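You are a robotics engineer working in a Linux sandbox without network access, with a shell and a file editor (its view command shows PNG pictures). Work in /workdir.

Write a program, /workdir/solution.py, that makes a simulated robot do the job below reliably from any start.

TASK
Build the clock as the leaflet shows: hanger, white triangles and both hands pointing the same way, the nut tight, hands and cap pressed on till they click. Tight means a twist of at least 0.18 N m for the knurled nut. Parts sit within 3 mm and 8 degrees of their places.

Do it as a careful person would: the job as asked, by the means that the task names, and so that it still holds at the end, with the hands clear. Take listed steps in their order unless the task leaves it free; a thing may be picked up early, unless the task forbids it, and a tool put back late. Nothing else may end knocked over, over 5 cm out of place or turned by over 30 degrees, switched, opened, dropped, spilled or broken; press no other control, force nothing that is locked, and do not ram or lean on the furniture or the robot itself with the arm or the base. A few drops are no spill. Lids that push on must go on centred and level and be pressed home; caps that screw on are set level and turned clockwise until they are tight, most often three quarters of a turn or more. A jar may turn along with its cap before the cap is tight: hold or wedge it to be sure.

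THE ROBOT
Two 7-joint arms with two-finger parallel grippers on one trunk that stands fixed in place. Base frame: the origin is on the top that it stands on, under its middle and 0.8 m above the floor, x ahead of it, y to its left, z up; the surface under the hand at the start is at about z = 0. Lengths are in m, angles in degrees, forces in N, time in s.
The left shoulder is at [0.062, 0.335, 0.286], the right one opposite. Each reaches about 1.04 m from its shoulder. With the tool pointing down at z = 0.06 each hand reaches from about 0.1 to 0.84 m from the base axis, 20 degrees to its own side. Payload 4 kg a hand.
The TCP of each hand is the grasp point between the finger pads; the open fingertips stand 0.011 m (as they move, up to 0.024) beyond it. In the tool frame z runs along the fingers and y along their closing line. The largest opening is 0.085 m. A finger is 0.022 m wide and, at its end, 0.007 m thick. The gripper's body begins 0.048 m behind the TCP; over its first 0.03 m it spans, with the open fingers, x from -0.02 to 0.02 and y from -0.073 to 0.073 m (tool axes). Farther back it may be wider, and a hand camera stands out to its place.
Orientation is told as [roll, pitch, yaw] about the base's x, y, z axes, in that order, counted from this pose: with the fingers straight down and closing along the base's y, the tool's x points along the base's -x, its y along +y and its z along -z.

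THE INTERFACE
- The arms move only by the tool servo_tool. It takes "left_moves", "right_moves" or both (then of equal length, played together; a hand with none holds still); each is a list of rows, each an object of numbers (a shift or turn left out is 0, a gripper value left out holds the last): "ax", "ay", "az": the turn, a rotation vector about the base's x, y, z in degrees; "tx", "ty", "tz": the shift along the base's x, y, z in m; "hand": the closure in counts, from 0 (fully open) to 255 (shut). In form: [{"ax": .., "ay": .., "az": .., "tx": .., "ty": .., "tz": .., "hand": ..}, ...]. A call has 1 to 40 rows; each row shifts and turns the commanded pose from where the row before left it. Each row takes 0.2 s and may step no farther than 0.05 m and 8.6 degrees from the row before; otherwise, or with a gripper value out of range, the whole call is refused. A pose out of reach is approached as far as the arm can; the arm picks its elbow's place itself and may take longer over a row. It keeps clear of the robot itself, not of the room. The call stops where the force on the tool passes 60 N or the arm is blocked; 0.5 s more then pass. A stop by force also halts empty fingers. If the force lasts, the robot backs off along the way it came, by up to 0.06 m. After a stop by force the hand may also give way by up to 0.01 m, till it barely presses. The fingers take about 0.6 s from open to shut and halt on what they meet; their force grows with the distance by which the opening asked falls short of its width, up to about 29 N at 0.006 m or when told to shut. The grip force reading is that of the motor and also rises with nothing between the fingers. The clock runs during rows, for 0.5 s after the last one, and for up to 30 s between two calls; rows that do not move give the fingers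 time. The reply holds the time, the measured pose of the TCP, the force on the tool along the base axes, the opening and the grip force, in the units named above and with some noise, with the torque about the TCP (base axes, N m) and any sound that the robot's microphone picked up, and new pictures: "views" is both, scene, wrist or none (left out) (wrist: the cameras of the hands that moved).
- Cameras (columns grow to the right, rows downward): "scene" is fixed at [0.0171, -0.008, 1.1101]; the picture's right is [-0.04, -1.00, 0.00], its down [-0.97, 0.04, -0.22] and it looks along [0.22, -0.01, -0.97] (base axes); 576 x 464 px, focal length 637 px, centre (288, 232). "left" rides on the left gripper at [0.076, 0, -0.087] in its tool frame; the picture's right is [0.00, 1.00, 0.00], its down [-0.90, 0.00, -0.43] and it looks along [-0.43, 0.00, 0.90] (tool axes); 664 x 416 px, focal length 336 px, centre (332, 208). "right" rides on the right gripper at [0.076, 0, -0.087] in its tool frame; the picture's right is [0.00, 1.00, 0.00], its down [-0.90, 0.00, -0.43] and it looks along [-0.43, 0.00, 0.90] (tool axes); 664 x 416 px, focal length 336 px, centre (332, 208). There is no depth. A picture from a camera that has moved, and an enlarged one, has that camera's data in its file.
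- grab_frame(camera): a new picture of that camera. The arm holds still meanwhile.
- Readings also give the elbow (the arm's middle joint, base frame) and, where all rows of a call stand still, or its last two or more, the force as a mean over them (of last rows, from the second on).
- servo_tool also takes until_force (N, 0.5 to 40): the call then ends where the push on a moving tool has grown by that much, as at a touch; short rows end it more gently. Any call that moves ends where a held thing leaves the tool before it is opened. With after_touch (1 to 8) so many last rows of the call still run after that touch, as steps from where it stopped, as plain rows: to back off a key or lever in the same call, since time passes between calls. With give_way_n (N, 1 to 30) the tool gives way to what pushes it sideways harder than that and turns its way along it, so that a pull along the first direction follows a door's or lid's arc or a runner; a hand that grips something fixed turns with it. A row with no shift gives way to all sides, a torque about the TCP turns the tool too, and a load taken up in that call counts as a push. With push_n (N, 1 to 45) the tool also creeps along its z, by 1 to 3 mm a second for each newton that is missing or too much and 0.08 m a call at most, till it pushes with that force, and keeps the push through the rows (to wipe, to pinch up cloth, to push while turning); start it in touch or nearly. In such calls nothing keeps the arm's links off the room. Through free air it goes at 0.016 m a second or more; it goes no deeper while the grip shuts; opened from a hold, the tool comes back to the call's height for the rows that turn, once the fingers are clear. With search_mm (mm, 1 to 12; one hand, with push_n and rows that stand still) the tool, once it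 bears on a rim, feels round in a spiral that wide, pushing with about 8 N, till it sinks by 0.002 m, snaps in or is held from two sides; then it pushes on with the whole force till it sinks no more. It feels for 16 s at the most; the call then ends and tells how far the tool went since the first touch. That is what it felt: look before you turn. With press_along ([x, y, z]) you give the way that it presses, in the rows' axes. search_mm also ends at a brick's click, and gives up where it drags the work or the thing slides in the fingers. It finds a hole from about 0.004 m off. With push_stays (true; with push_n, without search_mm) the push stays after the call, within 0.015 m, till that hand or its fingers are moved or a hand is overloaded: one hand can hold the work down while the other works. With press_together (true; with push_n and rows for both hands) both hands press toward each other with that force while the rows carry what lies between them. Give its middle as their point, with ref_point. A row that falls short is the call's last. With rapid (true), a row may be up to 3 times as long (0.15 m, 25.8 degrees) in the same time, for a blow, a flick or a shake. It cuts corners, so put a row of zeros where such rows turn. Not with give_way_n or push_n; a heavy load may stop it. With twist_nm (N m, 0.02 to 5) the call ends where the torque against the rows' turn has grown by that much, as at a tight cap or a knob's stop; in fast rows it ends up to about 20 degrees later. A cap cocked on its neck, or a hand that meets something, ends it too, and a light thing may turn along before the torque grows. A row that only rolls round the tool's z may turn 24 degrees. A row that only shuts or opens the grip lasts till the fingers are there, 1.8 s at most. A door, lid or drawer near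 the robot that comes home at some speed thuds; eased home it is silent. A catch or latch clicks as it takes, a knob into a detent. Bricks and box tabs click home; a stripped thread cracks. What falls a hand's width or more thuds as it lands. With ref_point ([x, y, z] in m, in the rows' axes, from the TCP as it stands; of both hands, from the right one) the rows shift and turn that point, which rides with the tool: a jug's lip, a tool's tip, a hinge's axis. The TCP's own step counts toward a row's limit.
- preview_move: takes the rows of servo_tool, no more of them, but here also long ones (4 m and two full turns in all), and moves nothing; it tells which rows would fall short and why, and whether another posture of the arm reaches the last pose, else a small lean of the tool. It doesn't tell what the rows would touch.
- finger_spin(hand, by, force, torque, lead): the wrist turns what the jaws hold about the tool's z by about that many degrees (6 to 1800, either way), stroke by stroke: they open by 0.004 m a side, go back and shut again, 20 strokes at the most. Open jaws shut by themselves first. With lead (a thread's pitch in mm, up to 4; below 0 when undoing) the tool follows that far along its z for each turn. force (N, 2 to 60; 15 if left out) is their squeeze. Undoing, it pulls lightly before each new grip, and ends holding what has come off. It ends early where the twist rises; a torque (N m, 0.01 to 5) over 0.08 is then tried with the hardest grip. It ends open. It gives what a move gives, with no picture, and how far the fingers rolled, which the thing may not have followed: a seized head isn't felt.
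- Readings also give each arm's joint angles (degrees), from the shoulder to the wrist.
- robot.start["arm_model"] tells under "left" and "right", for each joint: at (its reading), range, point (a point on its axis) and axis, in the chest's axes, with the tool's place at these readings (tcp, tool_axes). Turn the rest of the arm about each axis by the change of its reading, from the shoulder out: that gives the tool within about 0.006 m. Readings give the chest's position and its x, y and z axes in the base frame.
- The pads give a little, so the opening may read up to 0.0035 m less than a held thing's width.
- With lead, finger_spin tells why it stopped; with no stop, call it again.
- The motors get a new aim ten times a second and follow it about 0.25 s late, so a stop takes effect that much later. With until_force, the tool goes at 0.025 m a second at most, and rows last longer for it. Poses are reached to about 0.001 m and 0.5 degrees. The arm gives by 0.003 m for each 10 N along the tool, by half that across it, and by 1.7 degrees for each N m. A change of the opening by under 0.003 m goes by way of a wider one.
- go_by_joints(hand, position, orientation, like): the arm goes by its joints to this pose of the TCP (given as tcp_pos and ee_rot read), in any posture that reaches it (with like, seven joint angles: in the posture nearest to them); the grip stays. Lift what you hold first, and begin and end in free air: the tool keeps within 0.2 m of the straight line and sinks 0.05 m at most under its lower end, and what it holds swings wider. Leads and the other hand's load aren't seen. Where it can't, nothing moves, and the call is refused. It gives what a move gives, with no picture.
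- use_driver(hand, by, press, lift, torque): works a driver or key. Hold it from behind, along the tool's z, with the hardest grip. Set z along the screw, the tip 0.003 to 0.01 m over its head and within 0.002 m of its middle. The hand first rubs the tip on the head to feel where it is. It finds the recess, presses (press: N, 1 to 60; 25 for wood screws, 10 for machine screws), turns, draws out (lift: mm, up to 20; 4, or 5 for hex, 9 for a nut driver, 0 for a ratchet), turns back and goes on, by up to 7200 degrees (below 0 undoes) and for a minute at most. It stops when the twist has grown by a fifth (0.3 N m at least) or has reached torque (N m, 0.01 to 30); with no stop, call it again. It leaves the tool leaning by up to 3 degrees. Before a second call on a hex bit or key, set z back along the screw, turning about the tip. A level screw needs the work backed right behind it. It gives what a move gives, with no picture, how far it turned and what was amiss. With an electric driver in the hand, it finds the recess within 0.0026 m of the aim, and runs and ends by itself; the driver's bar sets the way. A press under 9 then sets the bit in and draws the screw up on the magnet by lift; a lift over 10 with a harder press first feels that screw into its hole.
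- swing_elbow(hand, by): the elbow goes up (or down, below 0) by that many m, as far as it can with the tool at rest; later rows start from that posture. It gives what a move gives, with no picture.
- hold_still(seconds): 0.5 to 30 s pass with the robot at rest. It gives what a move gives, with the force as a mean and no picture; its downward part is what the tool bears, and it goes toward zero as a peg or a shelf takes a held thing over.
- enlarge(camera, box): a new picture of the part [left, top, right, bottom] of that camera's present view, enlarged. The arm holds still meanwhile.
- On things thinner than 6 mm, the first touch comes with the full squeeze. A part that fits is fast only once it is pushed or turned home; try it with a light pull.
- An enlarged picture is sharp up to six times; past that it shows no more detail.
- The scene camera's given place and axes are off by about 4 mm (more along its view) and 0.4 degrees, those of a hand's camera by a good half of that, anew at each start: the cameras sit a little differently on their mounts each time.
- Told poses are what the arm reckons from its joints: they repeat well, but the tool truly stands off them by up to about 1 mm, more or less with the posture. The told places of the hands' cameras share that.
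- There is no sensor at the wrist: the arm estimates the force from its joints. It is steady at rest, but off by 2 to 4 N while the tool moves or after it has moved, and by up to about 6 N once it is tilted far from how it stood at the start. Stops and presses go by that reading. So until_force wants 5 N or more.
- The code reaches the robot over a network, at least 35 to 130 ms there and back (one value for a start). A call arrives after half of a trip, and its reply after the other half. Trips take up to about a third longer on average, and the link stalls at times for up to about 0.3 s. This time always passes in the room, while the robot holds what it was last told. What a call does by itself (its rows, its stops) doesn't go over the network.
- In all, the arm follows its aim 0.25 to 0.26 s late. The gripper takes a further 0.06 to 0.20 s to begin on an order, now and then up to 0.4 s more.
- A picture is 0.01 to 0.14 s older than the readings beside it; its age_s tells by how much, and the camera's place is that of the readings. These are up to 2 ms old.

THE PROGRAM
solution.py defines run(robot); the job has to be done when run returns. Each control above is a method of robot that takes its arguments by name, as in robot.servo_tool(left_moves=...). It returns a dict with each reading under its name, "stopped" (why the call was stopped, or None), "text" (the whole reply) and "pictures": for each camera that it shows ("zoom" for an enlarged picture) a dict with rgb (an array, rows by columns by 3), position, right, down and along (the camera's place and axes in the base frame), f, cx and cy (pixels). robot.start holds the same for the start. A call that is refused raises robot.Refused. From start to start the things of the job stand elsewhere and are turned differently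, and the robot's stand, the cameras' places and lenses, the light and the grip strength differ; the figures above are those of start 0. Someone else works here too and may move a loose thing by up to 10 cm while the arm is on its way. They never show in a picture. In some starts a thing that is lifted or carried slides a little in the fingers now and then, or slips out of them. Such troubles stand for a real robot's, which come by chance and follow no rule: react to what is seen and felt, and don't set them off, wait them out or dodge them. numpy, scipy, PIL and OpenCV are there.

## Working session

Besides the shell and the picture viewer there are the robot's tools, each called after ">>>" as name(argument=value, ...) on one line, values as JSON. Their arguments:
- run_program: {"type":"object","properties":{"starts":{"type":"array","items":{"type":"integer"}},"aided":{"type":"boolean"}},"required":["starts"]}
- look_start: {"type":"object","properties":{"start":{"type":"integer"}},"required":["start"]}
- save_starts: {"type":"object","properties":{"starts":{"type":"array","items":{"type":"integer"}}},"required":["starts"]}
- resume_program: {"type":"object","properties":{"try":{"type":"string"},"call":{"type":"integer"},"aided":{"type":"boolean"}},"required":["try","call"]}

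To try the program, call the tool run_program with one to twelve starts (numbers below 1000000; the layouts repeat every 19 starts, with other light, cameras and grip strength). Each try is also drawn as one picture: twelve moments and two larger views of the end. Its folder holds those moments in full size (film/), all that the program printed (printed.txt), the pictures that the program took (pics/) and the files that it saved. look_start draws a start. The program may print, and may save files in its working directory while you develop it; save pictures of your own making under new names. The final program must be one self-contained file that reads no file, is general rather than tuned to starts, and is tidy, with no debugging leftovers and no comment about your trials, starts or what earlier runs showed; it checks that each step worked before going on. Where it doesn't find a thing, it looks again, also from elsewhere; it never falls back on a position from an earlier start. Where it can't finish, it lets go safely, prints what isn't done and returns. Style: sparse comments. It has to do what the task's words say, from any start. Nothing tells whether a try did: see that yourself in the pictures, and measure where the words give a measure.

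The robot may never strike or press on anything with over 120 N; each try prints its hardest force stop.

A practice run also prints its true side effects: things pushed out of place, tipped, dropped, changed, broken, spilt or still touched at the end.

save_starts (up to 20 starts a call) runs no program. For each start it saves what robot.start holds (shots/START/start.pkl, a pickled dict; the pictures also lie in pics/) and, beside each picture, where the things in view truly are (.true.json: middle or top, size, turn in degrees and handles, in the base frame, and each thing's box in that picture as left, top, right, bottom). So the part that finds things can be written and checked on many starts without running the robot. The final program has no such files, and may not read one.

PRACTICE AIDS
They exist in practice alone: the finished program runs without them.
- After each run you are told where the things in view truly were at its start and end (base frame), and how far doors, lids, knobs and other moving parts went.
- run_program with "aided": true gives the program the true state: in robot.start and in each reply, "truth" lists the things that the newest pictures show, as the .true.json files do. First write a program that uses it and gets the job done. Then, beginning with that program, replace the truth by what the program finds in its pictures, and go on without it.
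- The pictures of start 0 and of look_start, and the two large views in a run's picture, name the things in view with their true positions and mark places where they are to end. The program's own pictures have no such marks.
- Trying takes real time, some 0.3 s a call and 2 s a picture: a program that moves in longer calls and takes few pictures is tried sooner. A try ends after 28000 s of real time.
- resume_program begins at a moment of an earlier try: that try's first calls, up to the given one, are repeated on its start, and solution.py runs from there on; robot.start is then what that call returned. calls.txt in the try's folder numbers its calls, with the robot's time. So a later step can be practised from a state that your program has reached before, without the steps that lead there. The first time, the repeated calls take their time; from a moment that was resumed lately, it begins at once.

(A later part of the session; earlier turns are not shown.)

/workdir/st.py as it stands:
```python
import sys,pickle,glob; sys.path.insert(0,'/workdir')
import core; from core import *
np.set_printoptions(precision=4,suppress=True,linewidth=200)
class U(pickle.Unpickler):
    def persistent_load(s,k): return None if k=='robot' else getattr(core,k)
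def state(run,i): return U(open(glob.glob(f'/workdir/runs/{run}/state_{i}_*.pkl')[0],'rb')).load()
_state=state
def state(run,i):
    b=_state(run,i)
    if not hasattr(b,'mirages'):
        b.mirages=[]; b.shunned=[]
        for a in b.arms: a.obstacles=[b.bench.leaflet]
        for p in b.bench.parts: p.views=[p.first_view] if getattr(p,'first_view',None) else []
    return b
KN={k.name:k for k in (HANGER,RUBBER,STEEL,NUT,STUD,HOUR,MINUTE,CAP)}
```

```bash
cd /workdir; tail -40 runs/036_start145/log.txt | cut -c1-220; cat lg.sh; cat hook.py
```

```text
   hand minute hand was [ 1.1 -0.4 27. ] now [ 1.1 -0.4 27. ] steady z27.8 s0.71 free z27.9 s0.71 turn 0.3 gap 0.014
   shaft [ 0.38 -0.1   0.  ] yaw 0.12 s0.71
   hand minute hand was [ 1.1 -0.4 27. ] now [ 1.  -0.4 27. ] steady z27.0 s0.80 free z27.3 s0.82 turn 1.3 gap 0.014
   stir from [-0.6  -0.36] to -4.0 F [ 0.2  1.3 -0.1] gap 0.014 corner 1.6 True
   hand minute hand was [ 1.  -0.4 27. ] now [-0.3 -0.7 27.1] steady z26.6 s0.64 free z26.0 s0.69 turn 5.5! gap 0.014
   pointing off by 0.7
   stop servo_tool stopped in row 7 (right hand): the force on the tool changed by as much as was asked; the commanded pose now l
   insert (0, 0) short -1.1 rise 0.0 off [-0.4  -0.76] F [0.5 0.1 2.8] gap 0.014 ['snap']
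   press 0.0015 at -1.1 F [0.7 0.1 4.9] ['snap']
  seated minute hand off [ 0.5  0.2 -0.1] yaw -0.7 tilt 0.1 [0.75 0.5  0.32 0.25 0.25]
DONE minute hand 1008.5 2038 cpu 87
  grasp cap right cost 0.4 direct True slant 0 yaw 11 open 0.026 p [0.1352 0.0148 0.0253]
   spot cap [0.1349 0.0144 0.    ] s0.83 t0
  grasp cap right cost 0.2 direct True slant 0 yaw 11 open 0.026 p [0.1349 0.0144 0.0254]
   spot cap [0.1349 0.0142 0.    ] s0.91 t0
   gripped gap 0.0128 force 37.7 at [0.0002 0.0004 0.0003]
   hand cap was [-0.6  0.  25.7] now [-1.4 -0.6 25.7] steady z25.2 s0.70 free z24.7 s0.70 turn 0.6 gap 0.0128
   hand cap was [-1.4 -0.6 25.7] now [-1.4 -0.7 25.7] steady z25.1 s0.72 free z24.8 s0.76 turn 0.4 gap 0.0128
   shaft [ 0.21 -0.2  -0.  ] yaw 0.12 s0.47
   hand cap was [-1.4 -0.7 25.7] now [-1.4 -0.6 25.7] steady z25.1 s0.78 free z24.8 s0.78 turn 0.1 gap 0.0128
   stir from [ 0.37 -0.64] to -4.3 F [-3.   0.5  1.4] gap 0.0128 corner 1.7 True
   stop servo_tool stopped in row 2 (right hand): the force on the tool changed by as much as was asked; the commanded pose now l
   insert (0, 0) short 0.2 rise 0.0 off [-0.23 -0.04] F [-2.4  0.8  1.3] gap 0.0128 []
   press 0.0015 at -0.0 F [-2.6  0.2  4.2] []
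   press 0.003 at -0.1 F [-5.1 -0.3  7. ] []
   press 0.0045 at -0.2 F [-4.   0.   9.1] []
  seated cap off [-0.   0.5  0. ] yaw 0.0 tilt 0.0 [0.91 0.46 0.31 0.22 0.3 ]
   home 0.001 at 0.2 F [0.1 0.6 4. ] []
   home 0.003 at 0.1 F [-1.5 -0.6  8.8] []
   home 0.005 at -1.2 F [-1.6  0.3 12. ] ['snap']
   home 0.007 at -1.2 F [-2.2 -0.5 15.8] ['snap']
   home 0.009 at -1.3 F [-3.8  0.  19.4] ['snap']
  seated cap off [ 0.   0.1 -0. ] yaw 0.0 tilt 0.0 [0.93 0.49 0.26 0.21 0.29]
DONE cap 1068.7 2156 cpu 91
  face [ 0.3377 -0.0576  0.0583] yaw 2.33 s0.80
  seated stud off [ 0.1 -0.8  0. ] yaw -0.0 tilt 0.0 [0.84 0.69 0.29 0.3  0.14]
  seated stud off [-0.8  0.1  0.1] yaw -0.0 tilt 0.1 [0.91 0.74 0.3  0.27 0.2 ]
  seated stud off [ 0.2 -0.6  0. ] yaw 0.0 tilt 0.0 [0.92 0.27 0.31 0.2  0.15]
  seated stud off [-0.4 -0.1  0. ] yaw -0.0 tilt 0.0 [0.85 0.26 0.3  0.09 0.14]
DONE last check 1075.1 2168 cpu 91
#!/bin/bash
# lg.sh RUN START [from-pattern] [n] [more to leave out]
grep -v -E -e "   scan|force on the tool changed|^  +(File|raise|self|step|\^|~|arm,|if |return)${5:+|$5}" /workdir/runs/$1_start$2/log.txt | sed -n "/${3:-.}/,\$p" | cut -c1-175 | head -${4:-40}
```

```bash
cd /workdir; cat src/c_arm.py
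```

```text
# ---------------------------------------------------------------- the arms

class Link:
    """The line to the robot; keeps the newest readings."""

    def __init__(self, robot):
        self.robot = robot
        self.readings = dict(robot.start)
        self.sounds = []

    def call(self, name, **arguments):
        reply = getattr(self.robot, name)(**arguments)
        if name != 'preview_move':
            self.readings.update(reply)
            self.sounds += re.findall(r'heard: ([^;\n]*)', reply['text'])
            if reply['stopped']: print('   stop', name, reply['stopped'][:110])  #dbg
        return reply

    def move_together(self, targets, step=.04, **options):
        """Straight lines for one or both arms; targets maps each arm to its place and orientation."""
        shifts = {arm: np.r_[p - arm.aim, turn_between(arm.aim_R, R)] for arm, (p, R) in targets.items()}
        for arm in targets:
            arm.parked = False
        n = max(max(math.ceil(norm(s[:3]) / step), math.ceil(norm(s[3:]) / 8), 1) for s in shifts.values())
        for first in range(0, n, 39):
            count = min(39, n - first)
            still = [{}] if first + count == n and not options else []
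            reply = self.call('servo_tool', **options, **{
                arm.name + '_moves': [row(s / n)] * count + still for arm, s in shifts.items()})
            if reply['stopped'] or 'out of reach' in reply['text']:
                if not reply['stopped']: print('   OOR', re.findall(r'.{0,70}out of reach.{0,200}', reply['text']), [a.q for a in targets])  #dbg
                for arm, s in shifts.items():
                    way = unit(s[:3])
                    on_line = "row's line" in (reply['stopped'] or '')
                    arm.aim = arm.aim + way * (way @ (arm.p - arm.aim)) if on_line else arm.p
                    arm.aim_R = arm.aim_R if on_line and norm(s[3:]) < .1 else arm.R
                return False, reply
        for arm, (p, R) in targets.items():
            arm.aim, arm.aim_R = np.array(p, float), R
        return True, reply


def row(shift):
    return dict(zip(('tx', 'ty', 'tz', 'ax', 'ay', 'az'), map(float, shift)))


class Arm:
    def __init__(self, link, name):
        self.link, self.name = link, name
        self.side = 1 if name == 'left' else -1
        model = link.readings['arm_model'][name]
        chest = np.array(link.readings['chest position'])
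        self.at, self.range = np.array(model['at']), np.array(model['range'])
        self.points = np.array(model['point']) + chest
        self.axes = np.array([unit(np.array(a)) for a in model['axis']])
        self.tcp, self.tool_axes = np.array(model['tcp']) + chest, np.array(model['tool_axes']).T
        _, self.upright, joints, axes = self.forward(np.zeros(7))
        self.signs = np.sign([a[1 if i % 2 else 2] for i, a in enumerate(axes)])
        self.shoulder = at_height(joints[0], joints[1][2])
        self.lengths = np.diff([*joints[1::2, 2], self.forward(np.zeros(7))[0][2]])
        self.mount, self.ground = np.zeros(6), None
        self.load, self.holding, self.least_gap = np.zeros((0, 3)), None, 0
        self.parked, self.obstacles = False, []
        self.sync()
        self.lens = View(link.readings['pictures'][name], self.mount)
        self.brackets = [self.pose.inverse() @ self.lens.told]

    p = property(lambda self: np.array(self.reading('tcp_pos')))
    q = property(lambda self: np.array(self.reading('joint angles')))
    gap = property(lambda self: self.reading('finger_gap'))
    force = property(lambda self: np.array(self.reading('ft_force')))
    R = property(lambda self: Rotation.from_euler('xyz', self.reading('ee_rot'), degrees=True).as_matrix() @ DOWN)
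    pose = property(lambda self: Pose(self.p, self.R))

    @property
    def bracket(self):
        """The camera's told pose in the tool's axes. The first sample is taken before the arm has come to rest."""
        samples = self.brackets[1:] or self.brackets
        return Pose(np.mean([b.p for b in samples], 0), Rotation.from_matrix([b.R for b in samples]).mean().as_matrix())

    def reading(self, key):
        return self.link.readings[f'{self.name}_{key}']

    def sync(self):
        self.aim, self.aim_R = self.p, self.R

    def trim(self):
        """In free air: takes the aim to be near where the tool is, so that the next move makes up for the error."""
        self.aim = self.aim + .7 * (self.p - self.aim)

    def forward(self, q):
        R, t, joints, axes = np.eye(3), np.zeros(3), [], []
        for point, axis, change in zip(self.points, self.axes, q - self.at):
            joints.append(R @ point + t)
            axes.append(R @ axis)
            step = turn(axis, change)
            R, t = R @ step, t + R @ (point - step @ point)
        return R @ self.tcp + t, R @ self.tool_axes, np.array(joints), np.array(axes)

    def postures(self, p, R, swivels=(0, 20, -20, 45, -45)):
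        """Joint angles that reach a pose, as (strain, angles), the easiest first."""
        upper, fore, hand = self.lengths
        wrist = p - hand * R[:, 2] - self.shoulder
        n, far = unit(wrist), norm(wrist)
        if not .2 < far < .71:
            return []
        along = (upper ** 2 - fore ** 2 + far ** 2) / (2 * far)
        found = []
        for swivel in swivels:
            elbow = n * along + turn(n, swivel) @ unit(Z - n * n[2]) * math.sqrt(upper ** 2 - along ** 2)
            s = 1 if elbow[:2] @ wrist[:2] >= 0 else -1
            a = [heading(s * elbow), s * angle(Z, elbow)]
            F = turn(Z, a[0]) @ turn(Y, a[1])
            forearm = F.T @ (wrist - elbow)
            a += [heading(forearm), angle(Z, forearm)]
            M = (F @ turn(Z, a[2]) @ turn(Y, a[3])).T @ R @ self.upright.T
            s = 1 if M[0, 2] >= -.3 * abs(M[1, 2]) else -1
            a += [heading(s * M[:, 2]), s * angle(Z, M[:, 2]), heading(s * M[2] * [-1, 1, 1])]
            q = self.signs * a
            room = np.minimum(q - self.range[:, 0], self.range[:, 1] - q)
            limbs = self.shoulder + np.r_[np.linspace(elbow, wrist, 7), wrist + np.outer((.06, .12), R[:, 2])]
            if room.min() > 3 and distance(self.obstacles, limbs).min() > .055:
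                strain = abs(swivel) / 40 + np.sum(np.maximum(0, 20 - room)) / 20 + max(0, 18 - abs(q[5])) / 12
                found.append((strain, q))
        return sorted(found, key=lambda f: f[0])

    def line(self, p, R=None, step=.04, **options):
        R = self.aim_R if R is None else R
        return self.link.move_together({self: (p, R)}, step, **options)[0]

    def shift(self, by, **options):
        return self.line(self.aim + by, **options)

    def follow(self, poses):
        """Runs through the poses without stopping."""
        rows, p, R = [], self.aim, self.aim_R
        for pose in poses:
            shift = np.r_[pose.p - p, turn_between(R, pose.R)]
            n = max(math.ceil(norm(shift[:3]) / .04), math.ceil(norm(shift[3:]) / 8), 1)
            rows += [row(shift / n)] * n
            p, R = pose.p, pose.R
        self.parked = False
        for first in range(0, len(rows), 40):
            reply = self.link.call('servo_tool', **{self.name + '_moves': rows[first:first + 40]})
            if reply['stopped'] or 'out of reach' in reply['text']:
                print('   follow', re.findall(r'.{60}out of reach.{100}', reply['text']))  #dbg
                self.sync()
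                return False
        self.aim, self.aim_R = p, R
        return True

    def can_follow(self, poses):
        poses = [Pose(self.aim, self.aim_R)] + poses[::-math.ceil(len(poses) / 40)][::-1]
        rows = [row(np.r_[b.p - a.p, turn_between(a.R, b.R)]) for a, b in zip(poses, poses[1:])]
        try:
            text = self.link.call('preview_move', **{self.name + '_moves': rows})['text']
        except self.link.robot.Refused:
            print('   preview refused', sys.exc_info()[1])  #dbg
            return False
        if 'fall short' in text: print('   short', len(rows), text[:260])  #dbg
        return 'fall short' not in text

    def can_go(self, p):
        return self.can_follow([Pose(p, self.aim_R)])

    def swing(self, p, R, q):
        try:
            reply = self.link.call('go_by_joints', hand=self.name, position=list(map(float, p)),
                                   orientation=angles_of(R), like=list(map(float, q)))
        except self.link.robot.Refused:
            print('   refused', sys.exc_info()[1])  #dbg
            return False
        self.parked = False
        if reply['stopped'] or norm(self.p - p) > .004:
            self.sync()
            return False
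        self.aim, self.aim_R = np.array(p, float), R
        return True

    def set_gap(self, gap):
        self.link.call('servo_tool', **{self.name + '_moves': [{'hand': counts(gap)}]})

    def touch_down(self, by, force=6, expected=math.inf, step=.002):
        """Moves on until something is met; True if it was. The force estimate wanders,
        so a touch short of the expected way counts only when it is felt twice at one place."""
        start, end, reached = self.aim, self.aim + by, -1
        for _ in range(4):
            if self.line(end, step=step, until_force=force):
                return False
            before, reached = reached, (self.p - start) @ unit(by)
            if reached > min(expected, norm(by) - .001) or reached < before + .0007:
                break
        return True

    def stir_down(self, depth, radius, force=6):
        """Sinks slowly while circling, so that a part resting on a rim finds its way in; False if it was held up."""
        turns = max(2, round(depth / .001))
        t = np.linspace(0, 1, min(6 * turns, 39) + 1)
        r = radius * np.minimum(1, np.minimum(t, 1 - t) * turns * 2)
        path = np.c_[r * np.cos(2 * np.pi * turns * t), r * np.sin(2 * np.pi * turns * t), -depth * t]
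        rows = [row(shift) for shift in np.diff(path, axis=0)]
        stopped = self.link.call('servo_tool', until_force=force, **{self.name + '_moves': rows})['stopped']
        self.aim = self.p if stopped else self.aim - depth * Z
        return not stopped

    def look(self, at=None, span=.06):
        """A picture from the hand's camera; given a place, enlarged to show about span metres round it."""
        if at is None:
            picture = self.link.call('grab_frame', camera=self.name)['pictures'][self.name]
        else:
            wide = self.lens
            wide.told = self.pose @ self.bracket
            wide.set_mount(self.mount)
            size = vec(*wide.hidden.shape[::-1])
            half = size / 2 / np.clip(size[1] / (span * wide.scale(at)), 1, 6)
            middle = np.clip(wide.project(at), half, size - half)
            box = [float(v) for v in (*(middle - half), *(middle + half))]
            picture = self.link.call('enlarge', camera=self.name, box=box)['pictures']['zoom']
        view = View(picture, self.mount, self.ground)
        settled = view.told @ self.bracket.inverse()
        self.link.readings[self.name + '_tcp_pos'] = settled.p
        self.link.readings[self.name + '_ee_rot'] = angles_of(settled.R)
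        return view


def creep(targets, way=-Z, steps=(.006, .003, 0)):
    """Brings each arm to its pose in short steps along a way, taking out the error as it goes; False if held up."""
    for back in steps:
        aims = {arm: (pose.p - way * back, pose.R) for arm, pose in targets.items()}
        arrived = next(iter(targets)).link.move_together(aims)[0]
        if not arrived or any((arm.aim - arm.p) @ way > .0022 for arm in targets):
            print('   creep held', back, [(arm.aim - arm.p) * 1e3 for arm in targets], [arm.force for arm in targets])  #dbg
            return False
        for arm in targets:
            arm.trim()
    return True


def taper(x0, x1, inner, outer0, outer1, near, far, step):
    """Points on a box that widens in y from near to far, which count back from the fingertips."""
    ticks = [np.linspace(0, 1, math.ceil(size / step) + 1) for size in (x1 - x0, outer1 - inner, far - near)]
    grid = np.stack(np.meshgrid(*ticks), -1).reshape(-1, 3)
    u, v, w = grid[(grid % 1 == 0).any(1)].T
    return np.c_[x0 + u * (x1 - x0), inner + v * (outer0 + w * (outer1 - outer0) - inner), -near - w * (far - near)]


@cache
def finger_links(gap):
    g = gap / 2
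    links = [taper(-.011, .011, g, g + .007, g + .007, 0, .019, .006),
             taper(-.0135, .0135, g, g + .007, g + .02, .019, .038, .009),
             taper(-.0135, .0135, g, g + .02, g + .032, .038, .048, .012),
             taper(-.0135, .0135, g, g + .032, g + .036, .048, .064, .012),
             taper(-.0195, .0195, g + .002, g + .011, g + .014, .0405, .064, .008)]
    return [link * (1, side, 1) + tip_length(gap) * Z for link in links for side in (1, -1)]


@cache
def gripper(gap):
    """Points on the hand, its camera and its wrist in the tool's axes, and the room that each should have."""
    body = [taper(x0, x1, -y, y, y, near, far, far / 7) + tip_length(gap) * Z for x0, x1, y, near, far in (
        (-.0195, .0195, .066, .066, .1), (-.0375, .0375, .05, .1, .15), (.035, .095, .03, .095, .135),
        (-.042, .042, .042, .15, .33))]
    points = np.concatenate(finger_links(gap) + body)
    return points, np.interp(tip_length(gap) - points[:, 2], (0, .05, .2), (.0007, .002, .012))
```

```bash
cd /workdir; for r in runs/036_start1* runs/035_start1* runs/034_start1* runs/033_start1*; do [ -f $r/log.txt ] || continue; echo == $r; awk '/DONE minute hand/,/DONE cap/' $r/log.txt | grep -E "stir|insert|press|home|seated" | cut -c1-150; done | head -300
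```

```text
== runs/036_start145
   stir from [ 0.37 -0.64] to -4.3 F [-3.   0.5  1.4] gap 0.0128 corner 1.7 True
   insert (0, 0) short 0.2 rise 0.0 off [-0.23 -0.04] F [-2.4  0.8  1.3] gap 0.0128 []
   press 0.0015 at -0.0 F [-2.6  0.2  4.2] []
   press 0.003 at -0.1 F [-5.1 -0.3  7. ] []
   press 0.0045 at -0.2 F [-4.   0.   9.1] []
  seated cap off [-0.   0.5  0. ] yaw 0.0 tilt 0.0 [0.91 0.46 0.31 0.22 0.3 ]
   home 0.001 at 0.2 F [0.1 0.6 4. ] []
   home 0.003 at 0.1 F [-1.5 -0.6  8.8] []
   home 0.005 at -1.2 F [-1.6  0.3 12. ] ['snap']
   home 0.007 at -1.2 F [-2.2 -0.5 15.8] ['snap']
   home 0.009 at -1.3 F [-3.8  0.  19.4] ['snap']
  seated cap off [ 0.   0.1 -0. ] yaw 0.0 tilt 0.0 [0.93 0.49 0.26 0.21 0.29]
== runs/036_start146
   stir from [-0.26 -0.15] to -4.0 F [-1.7  1.   2.9] gap 0.0128 corner 1.4 True
   insert (0, 0) short 0.5 rise 0.0 off [0.04 0.95] F [-0.6  0.8  2.1] gap 0.0128 []
   press 0.0015 at 0.4 F [0.4 1.2 5.4] []
   press 0.003 at 0.2 F [-0.2  1.   9.5] []
   press 0.0045 at -0.6 F [-1.8  1.6  8.7] ['snap']
  seated cap off [0.1 0.6 0. ] yaw 0.0 tilt 0.0 [0.91 0.47 0.33 0.16 0.18]
   home 0.001 at -0.5 F [1.6 1.2 2. ] ['snap']
   home 0.003 at -0.6 F [1.  0.1 5.2] ['snap']
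   home 0.005 at -0.6 F [ 0.1 -0.7  9.8] ['snap']
   home 0.007 at -0.7 F [-0.8 -1.7 14.4] ['snap']
   home 0.009 at -0.7 F [-1.6 -2.6 18.4] ['snap']
  seated cap off [0.1 1.  0. ] yaw 0.0 tilt 0.0 [0.93 0.5  0.36 0.15 0.17]
== runs/036_start147
   stir from [0.19 0.31] to -4.1 F [ 0.2 -2.8  0. ] gap 0.0127 corner 1.8 True
   insert (0, 0) short 0.1 rise 0.0 off [-0.21 -0.79] F [ 0.4 -1.4 -0.6] gap 0.0124 []
   press 0.0015 at 0.0 F [ 0.4 -3.3  4.1] []
   press 0.003 at -0.1 F [ 0.  -2.1  5.4] []
   press 0.0045 at -1.2 F [-0.9 -4.7  8.2] ['snap']
  seated cap off [ 0.1 -0.1  0. ] yaw 0.0 tilt 0.0 [0.95 0.5  0.22 0.12 0.11]
   home 0.001 at -0.1 F [ 1.6 -0.4  2. ] ['snap']
   home 0.003 at -0.2 F [ 0.8 -1.4  6.8] ['snap']
   home 0.005 at -0.2 F [-0.2 -2.2 11.5] ['snap']
   home 0.007 at -0.3 F [-1.1 -2.9 16.2] ['snap']
  seated cap off [ 0.2 -0.  -0. ] yaw 0.0 tilt 0.0 [0.96 0.51 0.18 0.05 0.11]
== runs/036_start148
   stir from [-0.38  0.33] to -4.2 F [-0.1  1.1 -0.4] gap 0.0128 corner 1.2 True
   insert (0, 0) short 0.1 rise 0.0 off [-0.08  0.23] F [-1.5 -0.4  4.1] gap 0.0128 []
   press 0.0015 at -0.5 F [-1.4  0.3  4.8] []
   press 0.003 at -0.7 F [-0.6 -0.1  7. ] []
   press 0.0045 at -1.8 F [-0.2  0.2  7. ] []
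  seated cap off [-1.1  0.7  0.1] yaw -0.0 tilt 0.0 [0.82 0.79 0.41 0.36 0.32]
   home 0.001 at 0.7 F [-0.5  0.9  1.5] []
   home 0.003 at 0.5 F [-0.7  1.4  4.8] []
   home 0.005 at -0.5 F [-2.1  0.3  6.1] ['snap']
   home 0.007 at -0.5 F [-2.1 -0.7  9.3] ['snap']
   home 0.009 at -0.5 F [-2.3 -2.  12.8] ['snap']
   home 0.011 at -0.6 F [-2.7 -3.2 16.4] ['snap']
  seated cap off [-0.1  0.4 -0. ] yaw 0.0 tilt 0.0 [0.84 0.47 0.26 0.2  0.28]
== runs/036_start149
   stir from [-0.95  0.15] to -4.0 F [-1.1  1.1 -0.5] gap 0.0129 corner 0.5 True
   insert (0, 0) short 0.5 rise 0.0 off [-0.15  0.15] F [ 0.  -0.3  0.5] gap 0.0129 []
   press 0.0015 at 0.4 F [ 0.3 -0.5  4.1] []
   press 0.003 at 0.3 F [-0.3 -1.4  6.3] []
   press 0.0045 at -0.9 F [-0.6 -0.3  9.6] []
  seated cap off [-0.   0.4  0. ] yaw 0.0 tilt 0.0 [0.9  0.51 0.34 0.17 0.16]
   home 0.001 at 0.5 F [-0.9 -1.7  3.7] []
   home 0.003 at 0.4 F [-0.2 -1.8  4.9] []
   home 0.005 at -0.4 F [-0.2 -1.1  7.3] ['snap']
   home 0.007 at -0.5 F [-1.3 -2.4 12.8] ['snap']
   home 0.009 at -0.5 F [-2.1 -3.3 16.6] ['snap']
  seated cap off [0.4 0.6 0. ] yaw 0.0 tilt 0.0 [0.88 0.47 0.33 0.18 0.12]
== runs/036_start150
   stir from [-0.58  0.4 ] to -4.4 F [ 0.2 -1.3  1.8] gap 0.0128 corner 2.9 True
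   insert (0, 0) short -1.2 rise 0.0 off [ 0.12 -0.3 ] F [ 0.6 -1.8  5.1] gap 0.0128 []
   press 0.0015 at -1.2 F [ 0.2 -2.   6.8] []
   press 0.003 at -1.3 F [-0.7 -2.8  9.1] []
   press 0.0045 at -3.2 F [-1.6 -3.6  9.8] ['snap']
  seated cap off [ 0.8  1.1 -0.1] yaw -0.0 tilt 0.0 [0.94 0.42 0.31 0.11 0.24]
   home 0.001 at -0.6 F [ 0.1 -1.3  2.1] ['snap']
   home 0.003 at -0.8 F [-1.2 -0.5  5.5] ['snap']
   home 0.005 at -0.9 F [-0.1 -0.9  8.3] ['snap']
   home 0.007 at -0.9 F [-0.9 -1.8 12.4] ['snap']
   home 0.009 at -1.0 F [-1.9 -2.9 16.2] ['snap']
   home 0.011 at -1.0 F [-2.4 -3.6 19.8] ['snap']
  seated cap off [ 0.6  1.  -0.1] yaw -0.0 tilt 0.0 [0.94 0.41 0.34 0.05 0.24]
== runs/036_start151
   stir from [0.21 0.54] to -4.0 F [-0.5  1.6  0.7] gap 0.0124 corner 1.3 True
   insert (0, 0) short 0.4 rise 0.0 off [0.21 1.04] F [-0.4  0.7  0.3] gap 0.0124 []
   press 0.0015 at 0.2 F [-1.3  1.4  4. ] []
   press 0.003 at 0.1 F [-0.4  1.2  6.2] []
   press 0.0045 at -0.7 F [-1.2  1.8  9.2] ['snap']
  seated cap off [0.2 0.2 0. ] yaw 0.0 tilt 0.0 [0.91 0.51 0.29 0.17 0.22]
   home 0.001 at -0.5 F [-0.4 -0.1  2.5] ['snap']
   home 0.003 at -0.6 F [-1.5 -1.   8. ] ['snap']
   home 0.005 at -0.7 F [-2.4 -2.  12.8] ['snap']
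   home 0.007 at -0.8 F [-3.2 -2.7 17.7] ['snap']
  seated cap off [0.9 1.  0. ] yaw 0.0 tilt 0.0 [0.85 0.33 0.27 0.28 0.23]
== runs/036_start152
   stir from [-0.62 -0.  ] to -4.0 F [ 0.3  0.  -0.5] gap 0.0128 corner 2.4 True
   insert (0, 0) short 0.3 rise 0.0 off [-0.12 -0.4 ] F [0.  1.3 4.4] gap 0.0128 []
   press 0.0015 at -0.1 F [-0.4  2.4  6.5] []
   press 0.003 at -0.1 F [-1.   1.3  8.1] []
   press 0.0045 at -0.9 F [-1.3  3.5 10.6] ['snap']
  seated cap off [-0.2  0.5  0. ] yaw 0.0 tilt 0.0 [0.93 0.54 0.45 0.23 0.29]
   home 0.001 at -0.3 F [-0.4 -1.1  1.2] ['snap']
   home 0.003 at -0.3 F [-0.9 -0.2  4.3] ['snap']
   home 0.005 at -0.4 F [-1.4  1.2  7.9] ['snap']
   home 0.007 at -0.4 F [-2.8  3.1 13.2] ['snap']
   home 0.009 at -0.5 F [-3.3  3.9 16.5] ['snap']
  seated cap off [0.  0.6 0. ] yaw -0.0 tilt 0.0 [0.93 0.45 0.38 0.28 0.29]
== runs/036_start153
   stir from [0.45 0.01] to -4.3 F [2.2 1.3 0.3] gap 0.013 corner 2.1 True
   insert (0, 0) short -0.9 rise 0.0 off [0.15 0.81] F [1.4 1.7 4.8] gap 0.013 []
   press 0.0015 at -0.9 F [1.2 1.2 6.9] []
   press 0.003 at -2.0 F [-0.2  1.9 10.3] ['snap']
  seated cap off [ 0.4 -0.5 -0. ] yaw 0.0 tilt 0.0 [0.87 0.48 0.37 0.31 0.34]
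   home 0.001 at -0.6 F [1.4 0.2 1.7] ['snap']
   home 0.003 at -0.7 F [ 0.6 -0.5  6.4] ['snap']
   home 0.005 at -0.8 F [-0.5 -1.  11. ] ['snap']
   home 0.007 at -0.9 F [-2.  -1.8 16.3] ['snap']
   home 0.009 at -0.9 F [-2.6 -2.2 21.1] ['snap']
  seated cap off [0.6 0.  0. ] yaw -0.0 tilt 0.0 [0.86 0.48 0.41 0.32 0.27]
== runs/036_start154
   stir from [0.32 0.09] to -4.4 F [ 1.1  0.6 -0.4] gap 0.0127 corner 1.8 True
   insert (0, 0) short -0.2 rise 0.0 off [ 0.02 -0.51] F [0.3 1.8 4.3] gap 0.0127 []
   press 0.0015 at -0.7 F [0.4 2.3 5.2] []
   press 0.003 at -1.8 F [-0.1  1.4  5.1] []
   press 0.0045 at -2.3 F [0.1 3.1 8.3] []
  seated cap off [ 0.2 -0.3  0. ] yaw 0.0 tilt 0.0 [0.9  0.48 0.33 0.16 0.14]
   home 0.001 at 0.8 F [-0.4  0.6  0.9] []
   home 0.003 at 0.7 F [-1.   0.5  3.7] []
   home 0.005 at -0.3 F [-2.4  1.   6.8] ['snap']
   home 0.007 at -0.4 F [-2.5  1.  10.5] ['snap']
   home 0.009 at -0.4 F [-3.1  1.9 14.5] ['snap']
   home 0.011 at -0.5 F [-3.7  2.3 18.3] ['snap']
  seated cap off [ 1.1  0.  -0. ] yaw -0.0 tilt 0.0 [0.94 0.36 0.32 0.14 0.17]
== runs/036_start155
   stir from [-0.08  0.06] to -3.3 F [-0.6  1.4  4.6] gap 0.0127 corner 0.8 True
   insert (0, 0) short 1.2 rise 0.0 off [-0.18 -0.04] F [-0.8  1.5  4. ] gap 0.0127 []
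   press 0.0015 at 1.0 F [-1.5  3.1  8.4] []
   press 0.003 at 1.1 F [-1.9  3.6  9.7] []
   press 0.0045 at 0.1 F [-2.9  5.  11.4] ['snap']
  seated cap off [0.2 0.  0. ] yaw 0.0 tilt 0.0 [0.91 0.45 0.32 0.15 0.34]
   home 0.001 at -0.1 F [-1.7  2.   3.6] ['snap']
   home 0.003 at -0.2 F [-2.5  2.9  7. ] ['snap']
   home 0.005 at -0.3 F [-3.3  3.8 10.7] ['snap']
   home 0.007 at -0.3 F [-4.1  4.7 14.4] ['snap']
   home 0.009 at -0.3 F [-4.5  5.5 18.4] ['snap']
  seated cap off [ 0.5 -0.   0. ] yaw 0.0 tilt 0.0 [0.91 0.45 0.3  0.14 0.32]
== runs/036_start156
== runs/035_start133
   stir from [0.12 0.53] to -4.0 F [ 1.5 -0.9 -1.2] gap 0.0129
   insert (0, 0) short 0.3 rise 0.0 off [ 0.42 -0.47] F [ 0.7 -0.6  3.1] gap 0.0129 []
   press 0.0015 at 0.2 F [0.6 0.9 4.5] []
   press 0.003 at 0.2 F [ 1.3 -0.8  5.2] []
   press 0.0045 at -0.9 F [-1.3  0.6 10. ] ['snap']
  seated cap off [ 0.5  0.3 -0. ] yaw 0.0 tilt 0.0 [0.84 0.44 0.34 0.15 0.25]
   home 0.001 at -0.1 F [ 1.  -0.5  0.3] ['snap']
   home 0.003 at -0.1 F [-0.4  0.3  4.5] ['snap']
   home 0.005 at -0.2 F [-0.5  0.8  7.9] ['snap']
   home 0.007 at -0.2 F [ 0.9  2.  11.9] ['snap']
   home 0.009 at -0.1 F [ 1.   3.6 14.9] ['snap']
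   home 0.011 at -0.2 F [-0.2  3.3 18.3] ['snap']
  seated cap off [ 0.4 -0.7  0. ] yaw 0.0 tilt 0.0 [0.85 0.62 0.35 0.12 0.26]
== runs/035_start134
   stir from [0.37 0.  ] to -4.1 F [ 0.1 -0.8 -0.9] gap 0.0129
   insert (0, 0) short 0.2 rise 0.0 off [-0.23  0.7 ] F [-1.5  0.  -0.6] gap 0.0129 []
   press 0.0015 at 0.1 F [-0.6  1.6  3.9] []
   press 0.003 at 0.0 F [-0.2 -0.5  5.8] []
   press 0.0045 at -1.0 F [-1.4  2.2  8.7] ['snap']
  seated cap off [ 0.1  0.1 -0. ] yaw 0.0 tilt 0.0 [0.89 0.49 0.48 0.22 0.24]
   home 0.001 at -0.2 F [-0.5 -0.9  3.2] ['snap']
   home 0.003 at -0.3 F [-1.8 -1.1  8.8] ['snap']
   home 0.005 at -0.4 F [-1.9 -1.1 13.6] ['snap']
   home 0.007 at -0.4 F [-2.8 -0.8 18.2] ['snap']
  seated cap off [ 0.3  0.3 -0. ] yaw 0.0 tilt 0.0 [0.91 0.46 0.5  0.28 0.18]
== runs/035_start135
== runs/035_start136
   stir from [-0.21  0.03] to -4.0 F [0.4 1.  4.2] gap 0.013
   insert (0, 0) short 0.4 rise 0.0 off [-0.31 -0.67] F [-0.3  1.8  8.4] gap 0.013 []
   press 0.0015 at -0.2 F [-0.9  0.5  9.5] []
   press 0.003 at -2.5 F [-0.8 -0.7  9.3] []
   press 0.0045 at -2.5 F [-1.3  1.9 12.9] []
  seated cap off [ 0.1 -0.6  0. ] yaw -0.0 tilt 0.0 [0.94 0.83 0.34 0.26 0.2 ]
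   home 0.001 at 0.6 F [-1.8 -0.1  5. ] []
   home 0.003 at 0.4 F [-1.4 -0.2  8. ] []
   home 0.005 at -0.6 F [-1.9  0.6  8.7] ['snap']
   home 0.007 at -0.7 F [-2.6  1.3 13.9] ['snap']
   home 0.009 at -0.8 F [-3.2  2.5 17.7] ['snap']
  seated cap off [ 1.  -0.7 -0. ] yaw 0.0 tilt 0.0 [0.92 0.48 0.26 0.17 0.21]
== runs/035_start137
   stir from [ 0.15 -0.18] to -4.6 F [0.1 1.1 0.7] gap 0.0127
   insert (0, 0) short -0.2 rise 0.0 off [0.15 0.12] F [-0.3  3.2  2.6] gap 0.0127 []
   press 0.0015 at -0.3 F [0.1 1.8 6.1] []
   press 0.003 at -0.3 F [-1.1  1.4  8.8] []
   press 0.0045 at -1.5 F [ 0.2  2.2 11.3] ['snap']
  seated cap off [ 0.1  0.3 -0. ] yaw 0.0 tilt 0.0 [0.82 0.52 0.32 0.19 0.27]
   home 0.001 at -0.5 F [ 2.2 -0.2  4.2] ['snap']
   home 0.003 at -0.5 F [ 0.6 -0.1  6.5] ['snap']
   home 0.005 at -0.6 F [ 0.5 -1.2 11.1] ['snap']
   home 0.007 at -0.7 F [ 0.6 -0.4 14.5] ['snap']
   home 0.009 at -0.8 F [-0.2 -1.8 19.5] ['snap']
  seated cap off [ 0.1  0.8 -0. ] yaw -0.0 tilt 0.0 [0.81 0.38 0.39 0.27 0.26]
== runs/035_start138
== runs/035_start139
   stir from [-0.26 -0.34] to -4.0 F [0.1 1.2 0. ] gap 0.0124
   insert (0, 0) short 0.0 rise 0.0 off [0.24 0.26] F [ 0.7 -0.2  0.6] gap 0.0124 []
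   press 0.0015 at -0.1 F [1.8 0.3 4.1] []
   press 0.003 at -0.2 F [ 0.3 -0.8  6.4] []
   press 0.0045 at -1.3 F [-1.   1.1  8.7] ['snap']
  seated cap off [ 0.4 -0.3  0.1] yaw -0.0 tilt 0.0 [0.93 0.54 0.36 0.26 0.22]
   home 0.001 at -0.2 F [0.9 0.  1.8] ['snap']
   home 0.003 at -0.4 F [-0.6 -1.3  6.4] ['snap']
   home 0.005 at -0.5 F [-1.8 -2.4 10.8] ['snap']
   home 0.007 at -0.5 F [-1.  -2.2 14.4] ['snap']
   home 0.009 at -0.7 F [-1.7 -3.5 19. ] ['snap']
  seated cap off [0.8 0.4 0.1] yaw -0.0 tilt 0.0 [0.9  0.57 0.38 0.19 0.22]
== runs/035_start140
   stir from [-0.7   0.12] to -3.6 F [-0.2 -0.7 -1.9] gap 0.0127
   insert (0, 0) short 0.4 rise 0.0 off [-0.5  -0.78] F [-0.7 -0.1 -0.8] gap 0.0127 []
   press 0.0015 at 0.2 F [-1.8 -2.8  3.5] []
   press 0.003 at 0.1 F [-1.8 -3.   5.6] []
   press 0.0045 at -1.0 F [-1.7 -5.4  8.5] ['snap']
  seated cap off [-0.1  0.4 -0. ] yaw 0.0 tilt 0.0 [0.91 0.51 0.33 0.11 0.14]
   home 0.001 at -0.4 F [0.3 1.8 0.3] ['snap']
   home 0.003 at -0.6 F [-0.5  0.   5.6] ['snap']
   home 0.005 at -0.6 F [-0.8 -0.8  7.8] ['snap']
   home 0.007 at -0.7 F [-0.5 -0.9 12. ] ['snap']
   home 0.009 at -0.7 F [-1.5 -2.  16.5] ['snap']
  seated cap off [-0.   0.5 -0. ] yaw 0.0 tilt 0.0 [0.9  0.47 0.3  0.09 0.11]
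== runs/035_start141
   stir from [-0.63  0.14] to -3.9 F [ 1.2 -0.6  0.6] gap 0.0128
   insert (0, 0) short 0.1 rise 0.0 off [-0.03 -0.56] F [0.7 1.1 4.3] gap 0.0128 []
   press 0.0015 at 0.1 F [0.6 0.7 4.4] []
   press 0.003 at -0.1 F [-0.2  0.6  7.2] []
   press 0.0045 at -1.3 F [-0.7  1.2  9.2] ['snap']
  seated cap off [-0.2  0.5  0. ] yaw -0.0 tilt 0.0 [0.94 0.44 0.31 0.13 0.18]
   home 0.001 at -0.0 F [ 1.8 -0.2 -0.5] ['snap']
   home 0.003 at -0.1 F [1.1 1.2 3.7] ['snap']
   home 0.005 at -0.2 F [0.2 0.9 6.7] ['snap']
   home 0.007 at -0.2 F [-0.1  2.1 10. ] ['snap']
   home 0.009 at -0.2 F [-0.7  3.  13. ] ['snap']
   home 0.011 at -0.0 F [-1.3  4.  16. ] ['snap']
  seated cap off [-0.  -0.1  0.1] yaw -0.0 tilt 0.0 [0.92 0.44 0.35 0.15 0.18]
== runs/035_start142
   stir from [-0.32 -0.06] to -4.5 F [1.5 0.5 1. ] gap 0.0127
   insert (0, 0) short -0.2 rise 0.0 off [-0.22 -0.56] F [1.2 1.7 6.8] gap 0.0127 []
   press 0.0015 at 0.1 F [1.  1.8 9. ] []
   press 0.003 at 0.1 F [ 1.2  1.6 10.3] []
   press 0.0045 at -1.3 F [ 0.2  3.5 13.1] ['snap']
  seated cap off [ 0.7 -0.7 -0.1] yaw 0.0 tilt 0.0 [0.93 0.5  0.33 0.09 0.13]
   home 0.001 at 0.2 F [ 0.4 -0.2 -0.7] ['snap']
   home 0.003 at 0.1 F [0.3 0.8 3.8] ['snap']
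   home 0.005 at 0.1 F [-0.9  2.2  7.8] ['snap']
   home 0.007 at 0.1 F [-0.2  1.9 10.8] ['snap']
   home 0.009 at -0.0 F [-0.9  3.7 16.4] ['snap']
  seated cap off [ 0.9 -0.7 -0. ] yaw 0.0 tilt 0.0 [0.92 0.49 0.27 0.15 0.15]
== runs/035_start143
   stir from [0.36 0.12] to -3.8 F [-0.9 -1.1  2.3] gap 0.0129
   insert (0, 0) short 0.6 rise 0.0 off [-0.14 -0.98] F [-0.9 -0.4  1.5] gap 0.0129 []
   press 0.0015 at 0.4 F [-2.5 -2.6  5.6] []
   press 0.003 at 0.3 F [-3.  -3.3  7.8] []
   press 0.0045 at -0.8 F [-3.7 -4.7 10.6] ['snap']
  seated cap off [ 0.1 -0.1 -0. ] yaw 0.0 tilt 0.0 [0.97 0.49 0.26 0.15 0.15]
   home 0.001 at -0.9 F [-0.3  0.   0.8] ['snap']
   home 0.003 at -1.3 F [-0.7 -0.7  5.5] ['snap']
   home 0.005 at -1.3 F [-1.5 -1.8  9.5] ['snap']
   home 0.007 at -1.4 F [-2.1 -3.  13.7] ['snap']
   home 0.009 at -1.6 F [-2.8 -4.1 17.8] ['snap']
  seated cap off [ 0.1  0.  -0.1] yaw 0.0 tilt 0.0 [0.97 0.47 0.34 0.17 0.19]
== runs/035_start144
   stir from [0.39 0.22] to -3.8 F [ 1.9 -1.1 -0.6] gap 0.0125
   insert (0, 0) short 0.5 rise 0.0 off [-0.11 -0.38] F [ 1.  -0.1  3.4] gap 0.0125 []
   press 0.0015 at 0.4 F [0.5 0.9 5.6] []
   press 0.003 at 0.2 F [-1.4  2.1  9. ] []
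   press 0.0045 at -0.9 F [-2.7  3.7 10.1] ['snap']
  seated cap off [-0.1 -0.1  0.1] yaw 0.0 tilt 0.0 [0.87 0.49 0.3  0.18 0.16]
   home 0.001 at -0.1 F [-0.9 -1.   2.6] ['snap']
   home 0.003 at -0.1 F [-0.2 -0.3  5.6] ['snap']
   home 0.005 at -0.2 F [-1.3  2.1 10.4] ['snap']
   home 0.007 at -0.3 F [-1.5  2.8 13.4] ['snap']
   home 0.009 at -0.3 F [-1.4  4.1 16.6] ['snap']
  seated cap off [ 0.  -0.4  0. ] yaw 0.0 tilt 0.1 [0.89 0.46 0.29 0.14 0.2 ]
== runs/034_start118
== runs/033_start114
== runs/033_start116
   stir from [-0.03 -0.08] to -4.1 F [-0.6  1.2  0.7] gap 0.0128
   insert (0, 0) short 0.1 rise 0.0 off [ 0.37 -0.68] F [-0.1  2.3  4.9] gap 0.0128 []
   press 0.0015 at -0.5 F [-0.2  1.4  5.8] []
   press 0.003 at -1.2 F [-0.3  2.3  7.5] []
   press 0.0045 at -1.4 F [-2.3  2.  11.2] []
  seated cap off [ 0.4 -1.   0. ] yaw 0.0 tilt 0.0 [0.93 0.48 0.25 0.12 0.17]
   home 0.001 at 1.2 F [-0.6  1.9  5.9] []
   home 0.003 at 0.4 F [-1.2  1.7  7.7] ['snap']
   home 0.005 at 0.4 F [-1.6  2.2 11.9] ['snap']
   home 0.007 at 0.3 F [-1.8  3.6 15.5] ['snap']
  seated cap off [ 0.8 -0.5  0. ] yaw 0.0 tilt 0.0 [0.95 0.53 0.28 0.05 0.16]
== runs/033_start117
== runs/033_start118
== runs/033_start120
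== runs/033_start123
== runs/033_start127
== runs/033_start128
== runs/033_start129
== runs/033_start130
== runs/033_start131
```

```bash
cd /workdir; cat dv.py; for s in 160 171 161 162; do echo == $s; tail -48 runs/037_start$s/calls.txt | awk '{printf "%s:%s:%s ", $1,$2,substr($4,1,3)}'; echo; ls runs/037_start$s/pics | grep png | tail -12 | tr '\n' ' '; echo; done
```

```text
from st import *
def dv(run,name):
    d=pickle.load(open(glob.glob(f'/workdir/runs/{run}/dbg/{name}*.pkl')[0],'rb'))
    R=d['told'][1]
    v=View(dict(rgb=cv2.imdecode(d['rgb'],1),f=d['f'],cx=d['centre'][0]+.5,cy=d['centre'][1]+.5,position=d['told'][0],right=R[:,0],down=R[:,1],along=R[:,2]),np.zeros(6),d['ground'])
    v.camera=Pose(*d['camera']); v.hidden=cv2.imdecode(d['hidden'],0); return v,Pose(*d['pose'])
import json
def pv(run,name,b,arm=None):
    "a saved program picture as a View, with the mount of the arm of builder b"
    f=glob.glob(f'/workdir/runs/{run}/pics/{name}*.json')[0]; j=json.load(open(f)); j['rgb']=cv2.imread(f[:-4]+'png')[...,::-1].copy()
    a=b.arms[arm=='right']
    return View(j,a.mount,a.ground)
def draw(v,shape,pose,out='v/t.png'):
    im=np.ascontiguousarray(v.rgb).copy(); im[v.hidden>0]//=2
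    if pose is not None:
      _,px,w,_=v.trace(shape,pose)
      for p,ww in zip(px,w): cv2.line(im,tuple(np.clip((p-ww*1.5)*16,-1e6,1e6).astype(int)),tuple(np.clip((p+ww*1.5)*16,-1e6,1e6).astype(int)),(0,255,0),1,cv2.LINE_AA,4)
    cv2.imwrite(out,im[...,::-1]); return out
== 160
587:1122.9:enl 588:1123.0:enl 589:1124.3:ser 590:1125.2:ser 591:1126.2:ser 592:1127.2:ser 593:1133.8:ser 594:1134.8:ser 595:1135.9:ser 596:1137.1:ser 597:1138.3:ser 598:1140.4:ser 599:1141.7:ser 600:1142.7:ser 601:1143.7:ser 602:1143.8:enl 603:1145.0:ser 604:1145.1:pre 605:1146.5:ser 606:1147.4:ser 607:1148.4:ser 608:1149.4:ser 609:1151.6:ser 610:1152.9:ser 611:1154.3:ser 612:1155.7:ser 613:1157.1:ser 614:1158.2:ser 615:1162.2:ser 616:1163.2:ser 617:1164.4:ser 618:1165.3:ser 619:1165.4:enl 620:1165.6:pre 621:1169.4:ser 622:1169.5:enl 623:1170.9:ser 624:1171.0:pre 625:1173.0:ser 626:1173.0:enl 627:1173.2:pre 628:1175.2:ser 629:1175.3:enl 630:1175.4:enl 631:1175.6:enl 632:1175.8:enl 633:1176.0:pre 634:1184.0:ser 
633_zoom.png 636_zoom.png 639_zoom.png 640_zoom.png 654_zoom.png 671_zoom.png 675_zoom.png 679_zoom.png 682_zoom.png 683_zoom.png 684_zoom.png 685_zoom.png 
== 171
767:1387.4:ser 768:1387.5:enl 769:1387.9:pre 770:1389.9:ser 771:1390.1:enl 772:1390.2:enl 773:1391.5:ser 774:1392.6:ser 775:1393.6:ser 776:1394.6:ser 777:1401.3:ser 778:1402.3:ser 779:1403.3:ser 780:1404.6:ser 781:1405.8:ser 782:1407.3:ser 783:1408.7:ser 784:1409.7:ser 785:1410.8:ser 786:1410.9:enl 787:1412.2:ser 788:1412.3:pre 789:1413.8:ser 790:1414.8:ser 791:1415.8:ser 792:1416.9:ser 793:1419.1:ser 794:1420.5:ser 795:1422.0:ser 796:1423.4:ser 797:1424.8:ser 798:1428.7:ser 799:1429.7:ser 800:1430.9:ser 801:1432.0:ser 802:1432.1:enl 803:1433.6:ser 804:1433.8:pre 805:1436.8:ser 806:1436.9:enl 807:1437.2:pre 808:1439.2:ser 809:1439.3:enl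 810:1439.6:enl 811:1439.8:enl 812:1440.0:enl 813:1440.3:pre 814:1448.0:ser 
819_zoom.png 823_zoom.png 826_zoom.png 829_zoom.png 830_zoom.png 844_zoom.png 860_zoom.png 864_zoom.png 867_zoom.png 868_zoom.png 869_zoom.png 870_zoom.png 
== 161
602:1034.7:enl 603:1034.9:pre 604:1037.3:ser 605:1037.3:enl 606:1037.4:enl 607:1038.6:ser 608:1039.5:ser 609:1040.5:ser 610:1041.4:ser 611:1047.9:ser 612:1048.9:ser 613:1049.8:ser 614:1051.0:ser 615:1052.1:ser 616:1053.9:ser 617:1055.2:ser 618:1056.2:ser 619:1057.1:ser 620:1057.1:enl 621:1058.4:ser 622:1058.4:pre 623:1059.8:ser 624:1060.7:ser 625:1061.7:ser 626:1062.6:ser 627:1064.5:ser 628:1065.9:ser 629:1067.2:ser 630:1068.6:ser 631:1069.9:ser 632:1071.1:ser 633:1075.0:ser 634:1076.0:ser 635:1077.1:ser 636:1078.1:ser 637:1078.2:enl 638:1079.6:ser 639:1079.7:pre 640:1081.6:ser 641:1081.6:enl 642:1081.8:pre 643:1083.7:ser 644:1083.7:enl 645:1083.9:enl 646:1084.0:enl 647:1084.1:enl 648:1084.6:pre 649:1092.1:ser 
647_zoom.png 651_zoom.png 654_zoom.png 657_zoom.png 658_zoom.png 673_zoom.png 690_zoom.png 694_zoom.png 697_zoom.png 698_zoom.png 699_zoom.png 700_zoom.png 
== 162
509:1072.9:ser 510:1073.0:enl 511:1073.3:pre 512:1076.1:ser 513:1076.2:enl 514:1076.4:enl 515:1077.6:ser 516:1078.6:ser 517:1079.7:ser 518:1080.7:ser 519:1087.3:ser 520:1088.6:ser 521:1089.8:ser 522:1091.0:ser 523:1092.2:ser 524:1093.7:ser 525:1095.1:ser 526:1096.1:ser 527:1097.1:ser 528:1097.2:enl 529:1098.5:ser 530:1098.6:pre 531:1101.5:ser 532:1102.5:ser 533:1103.5:ser 534:1104.5:ser 535:1106.5:ser 536:1107.9:ser 537:1109.3:ser 538:1110.7:ser 539:1112.1:ser 540:1115.9:ser 541:1117.0:ser 542:1118.2:ser 543:1119.2:ser 544:1119.3:enl 545:1120.8:ser 546:1120.9:pre 547:1123.9:ser 548:1124.0:enl 549:1124.2:pre 550:1127.5:ser 551:1127.6:enl 552:1127.8:enl 553:1128.0:enl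 554:1128.2:enl 555:1128.4:pre 556:1135.5:ser 
553_zoom.png 557_zoom.png 560_zoom.png 563_zoom.png 564_zoom.png 578_zoom.png 595_zoom.png 599_zoom.png 602_zoom.png 603_zoom.png 604_zoom.png 605_zoom.png 
```

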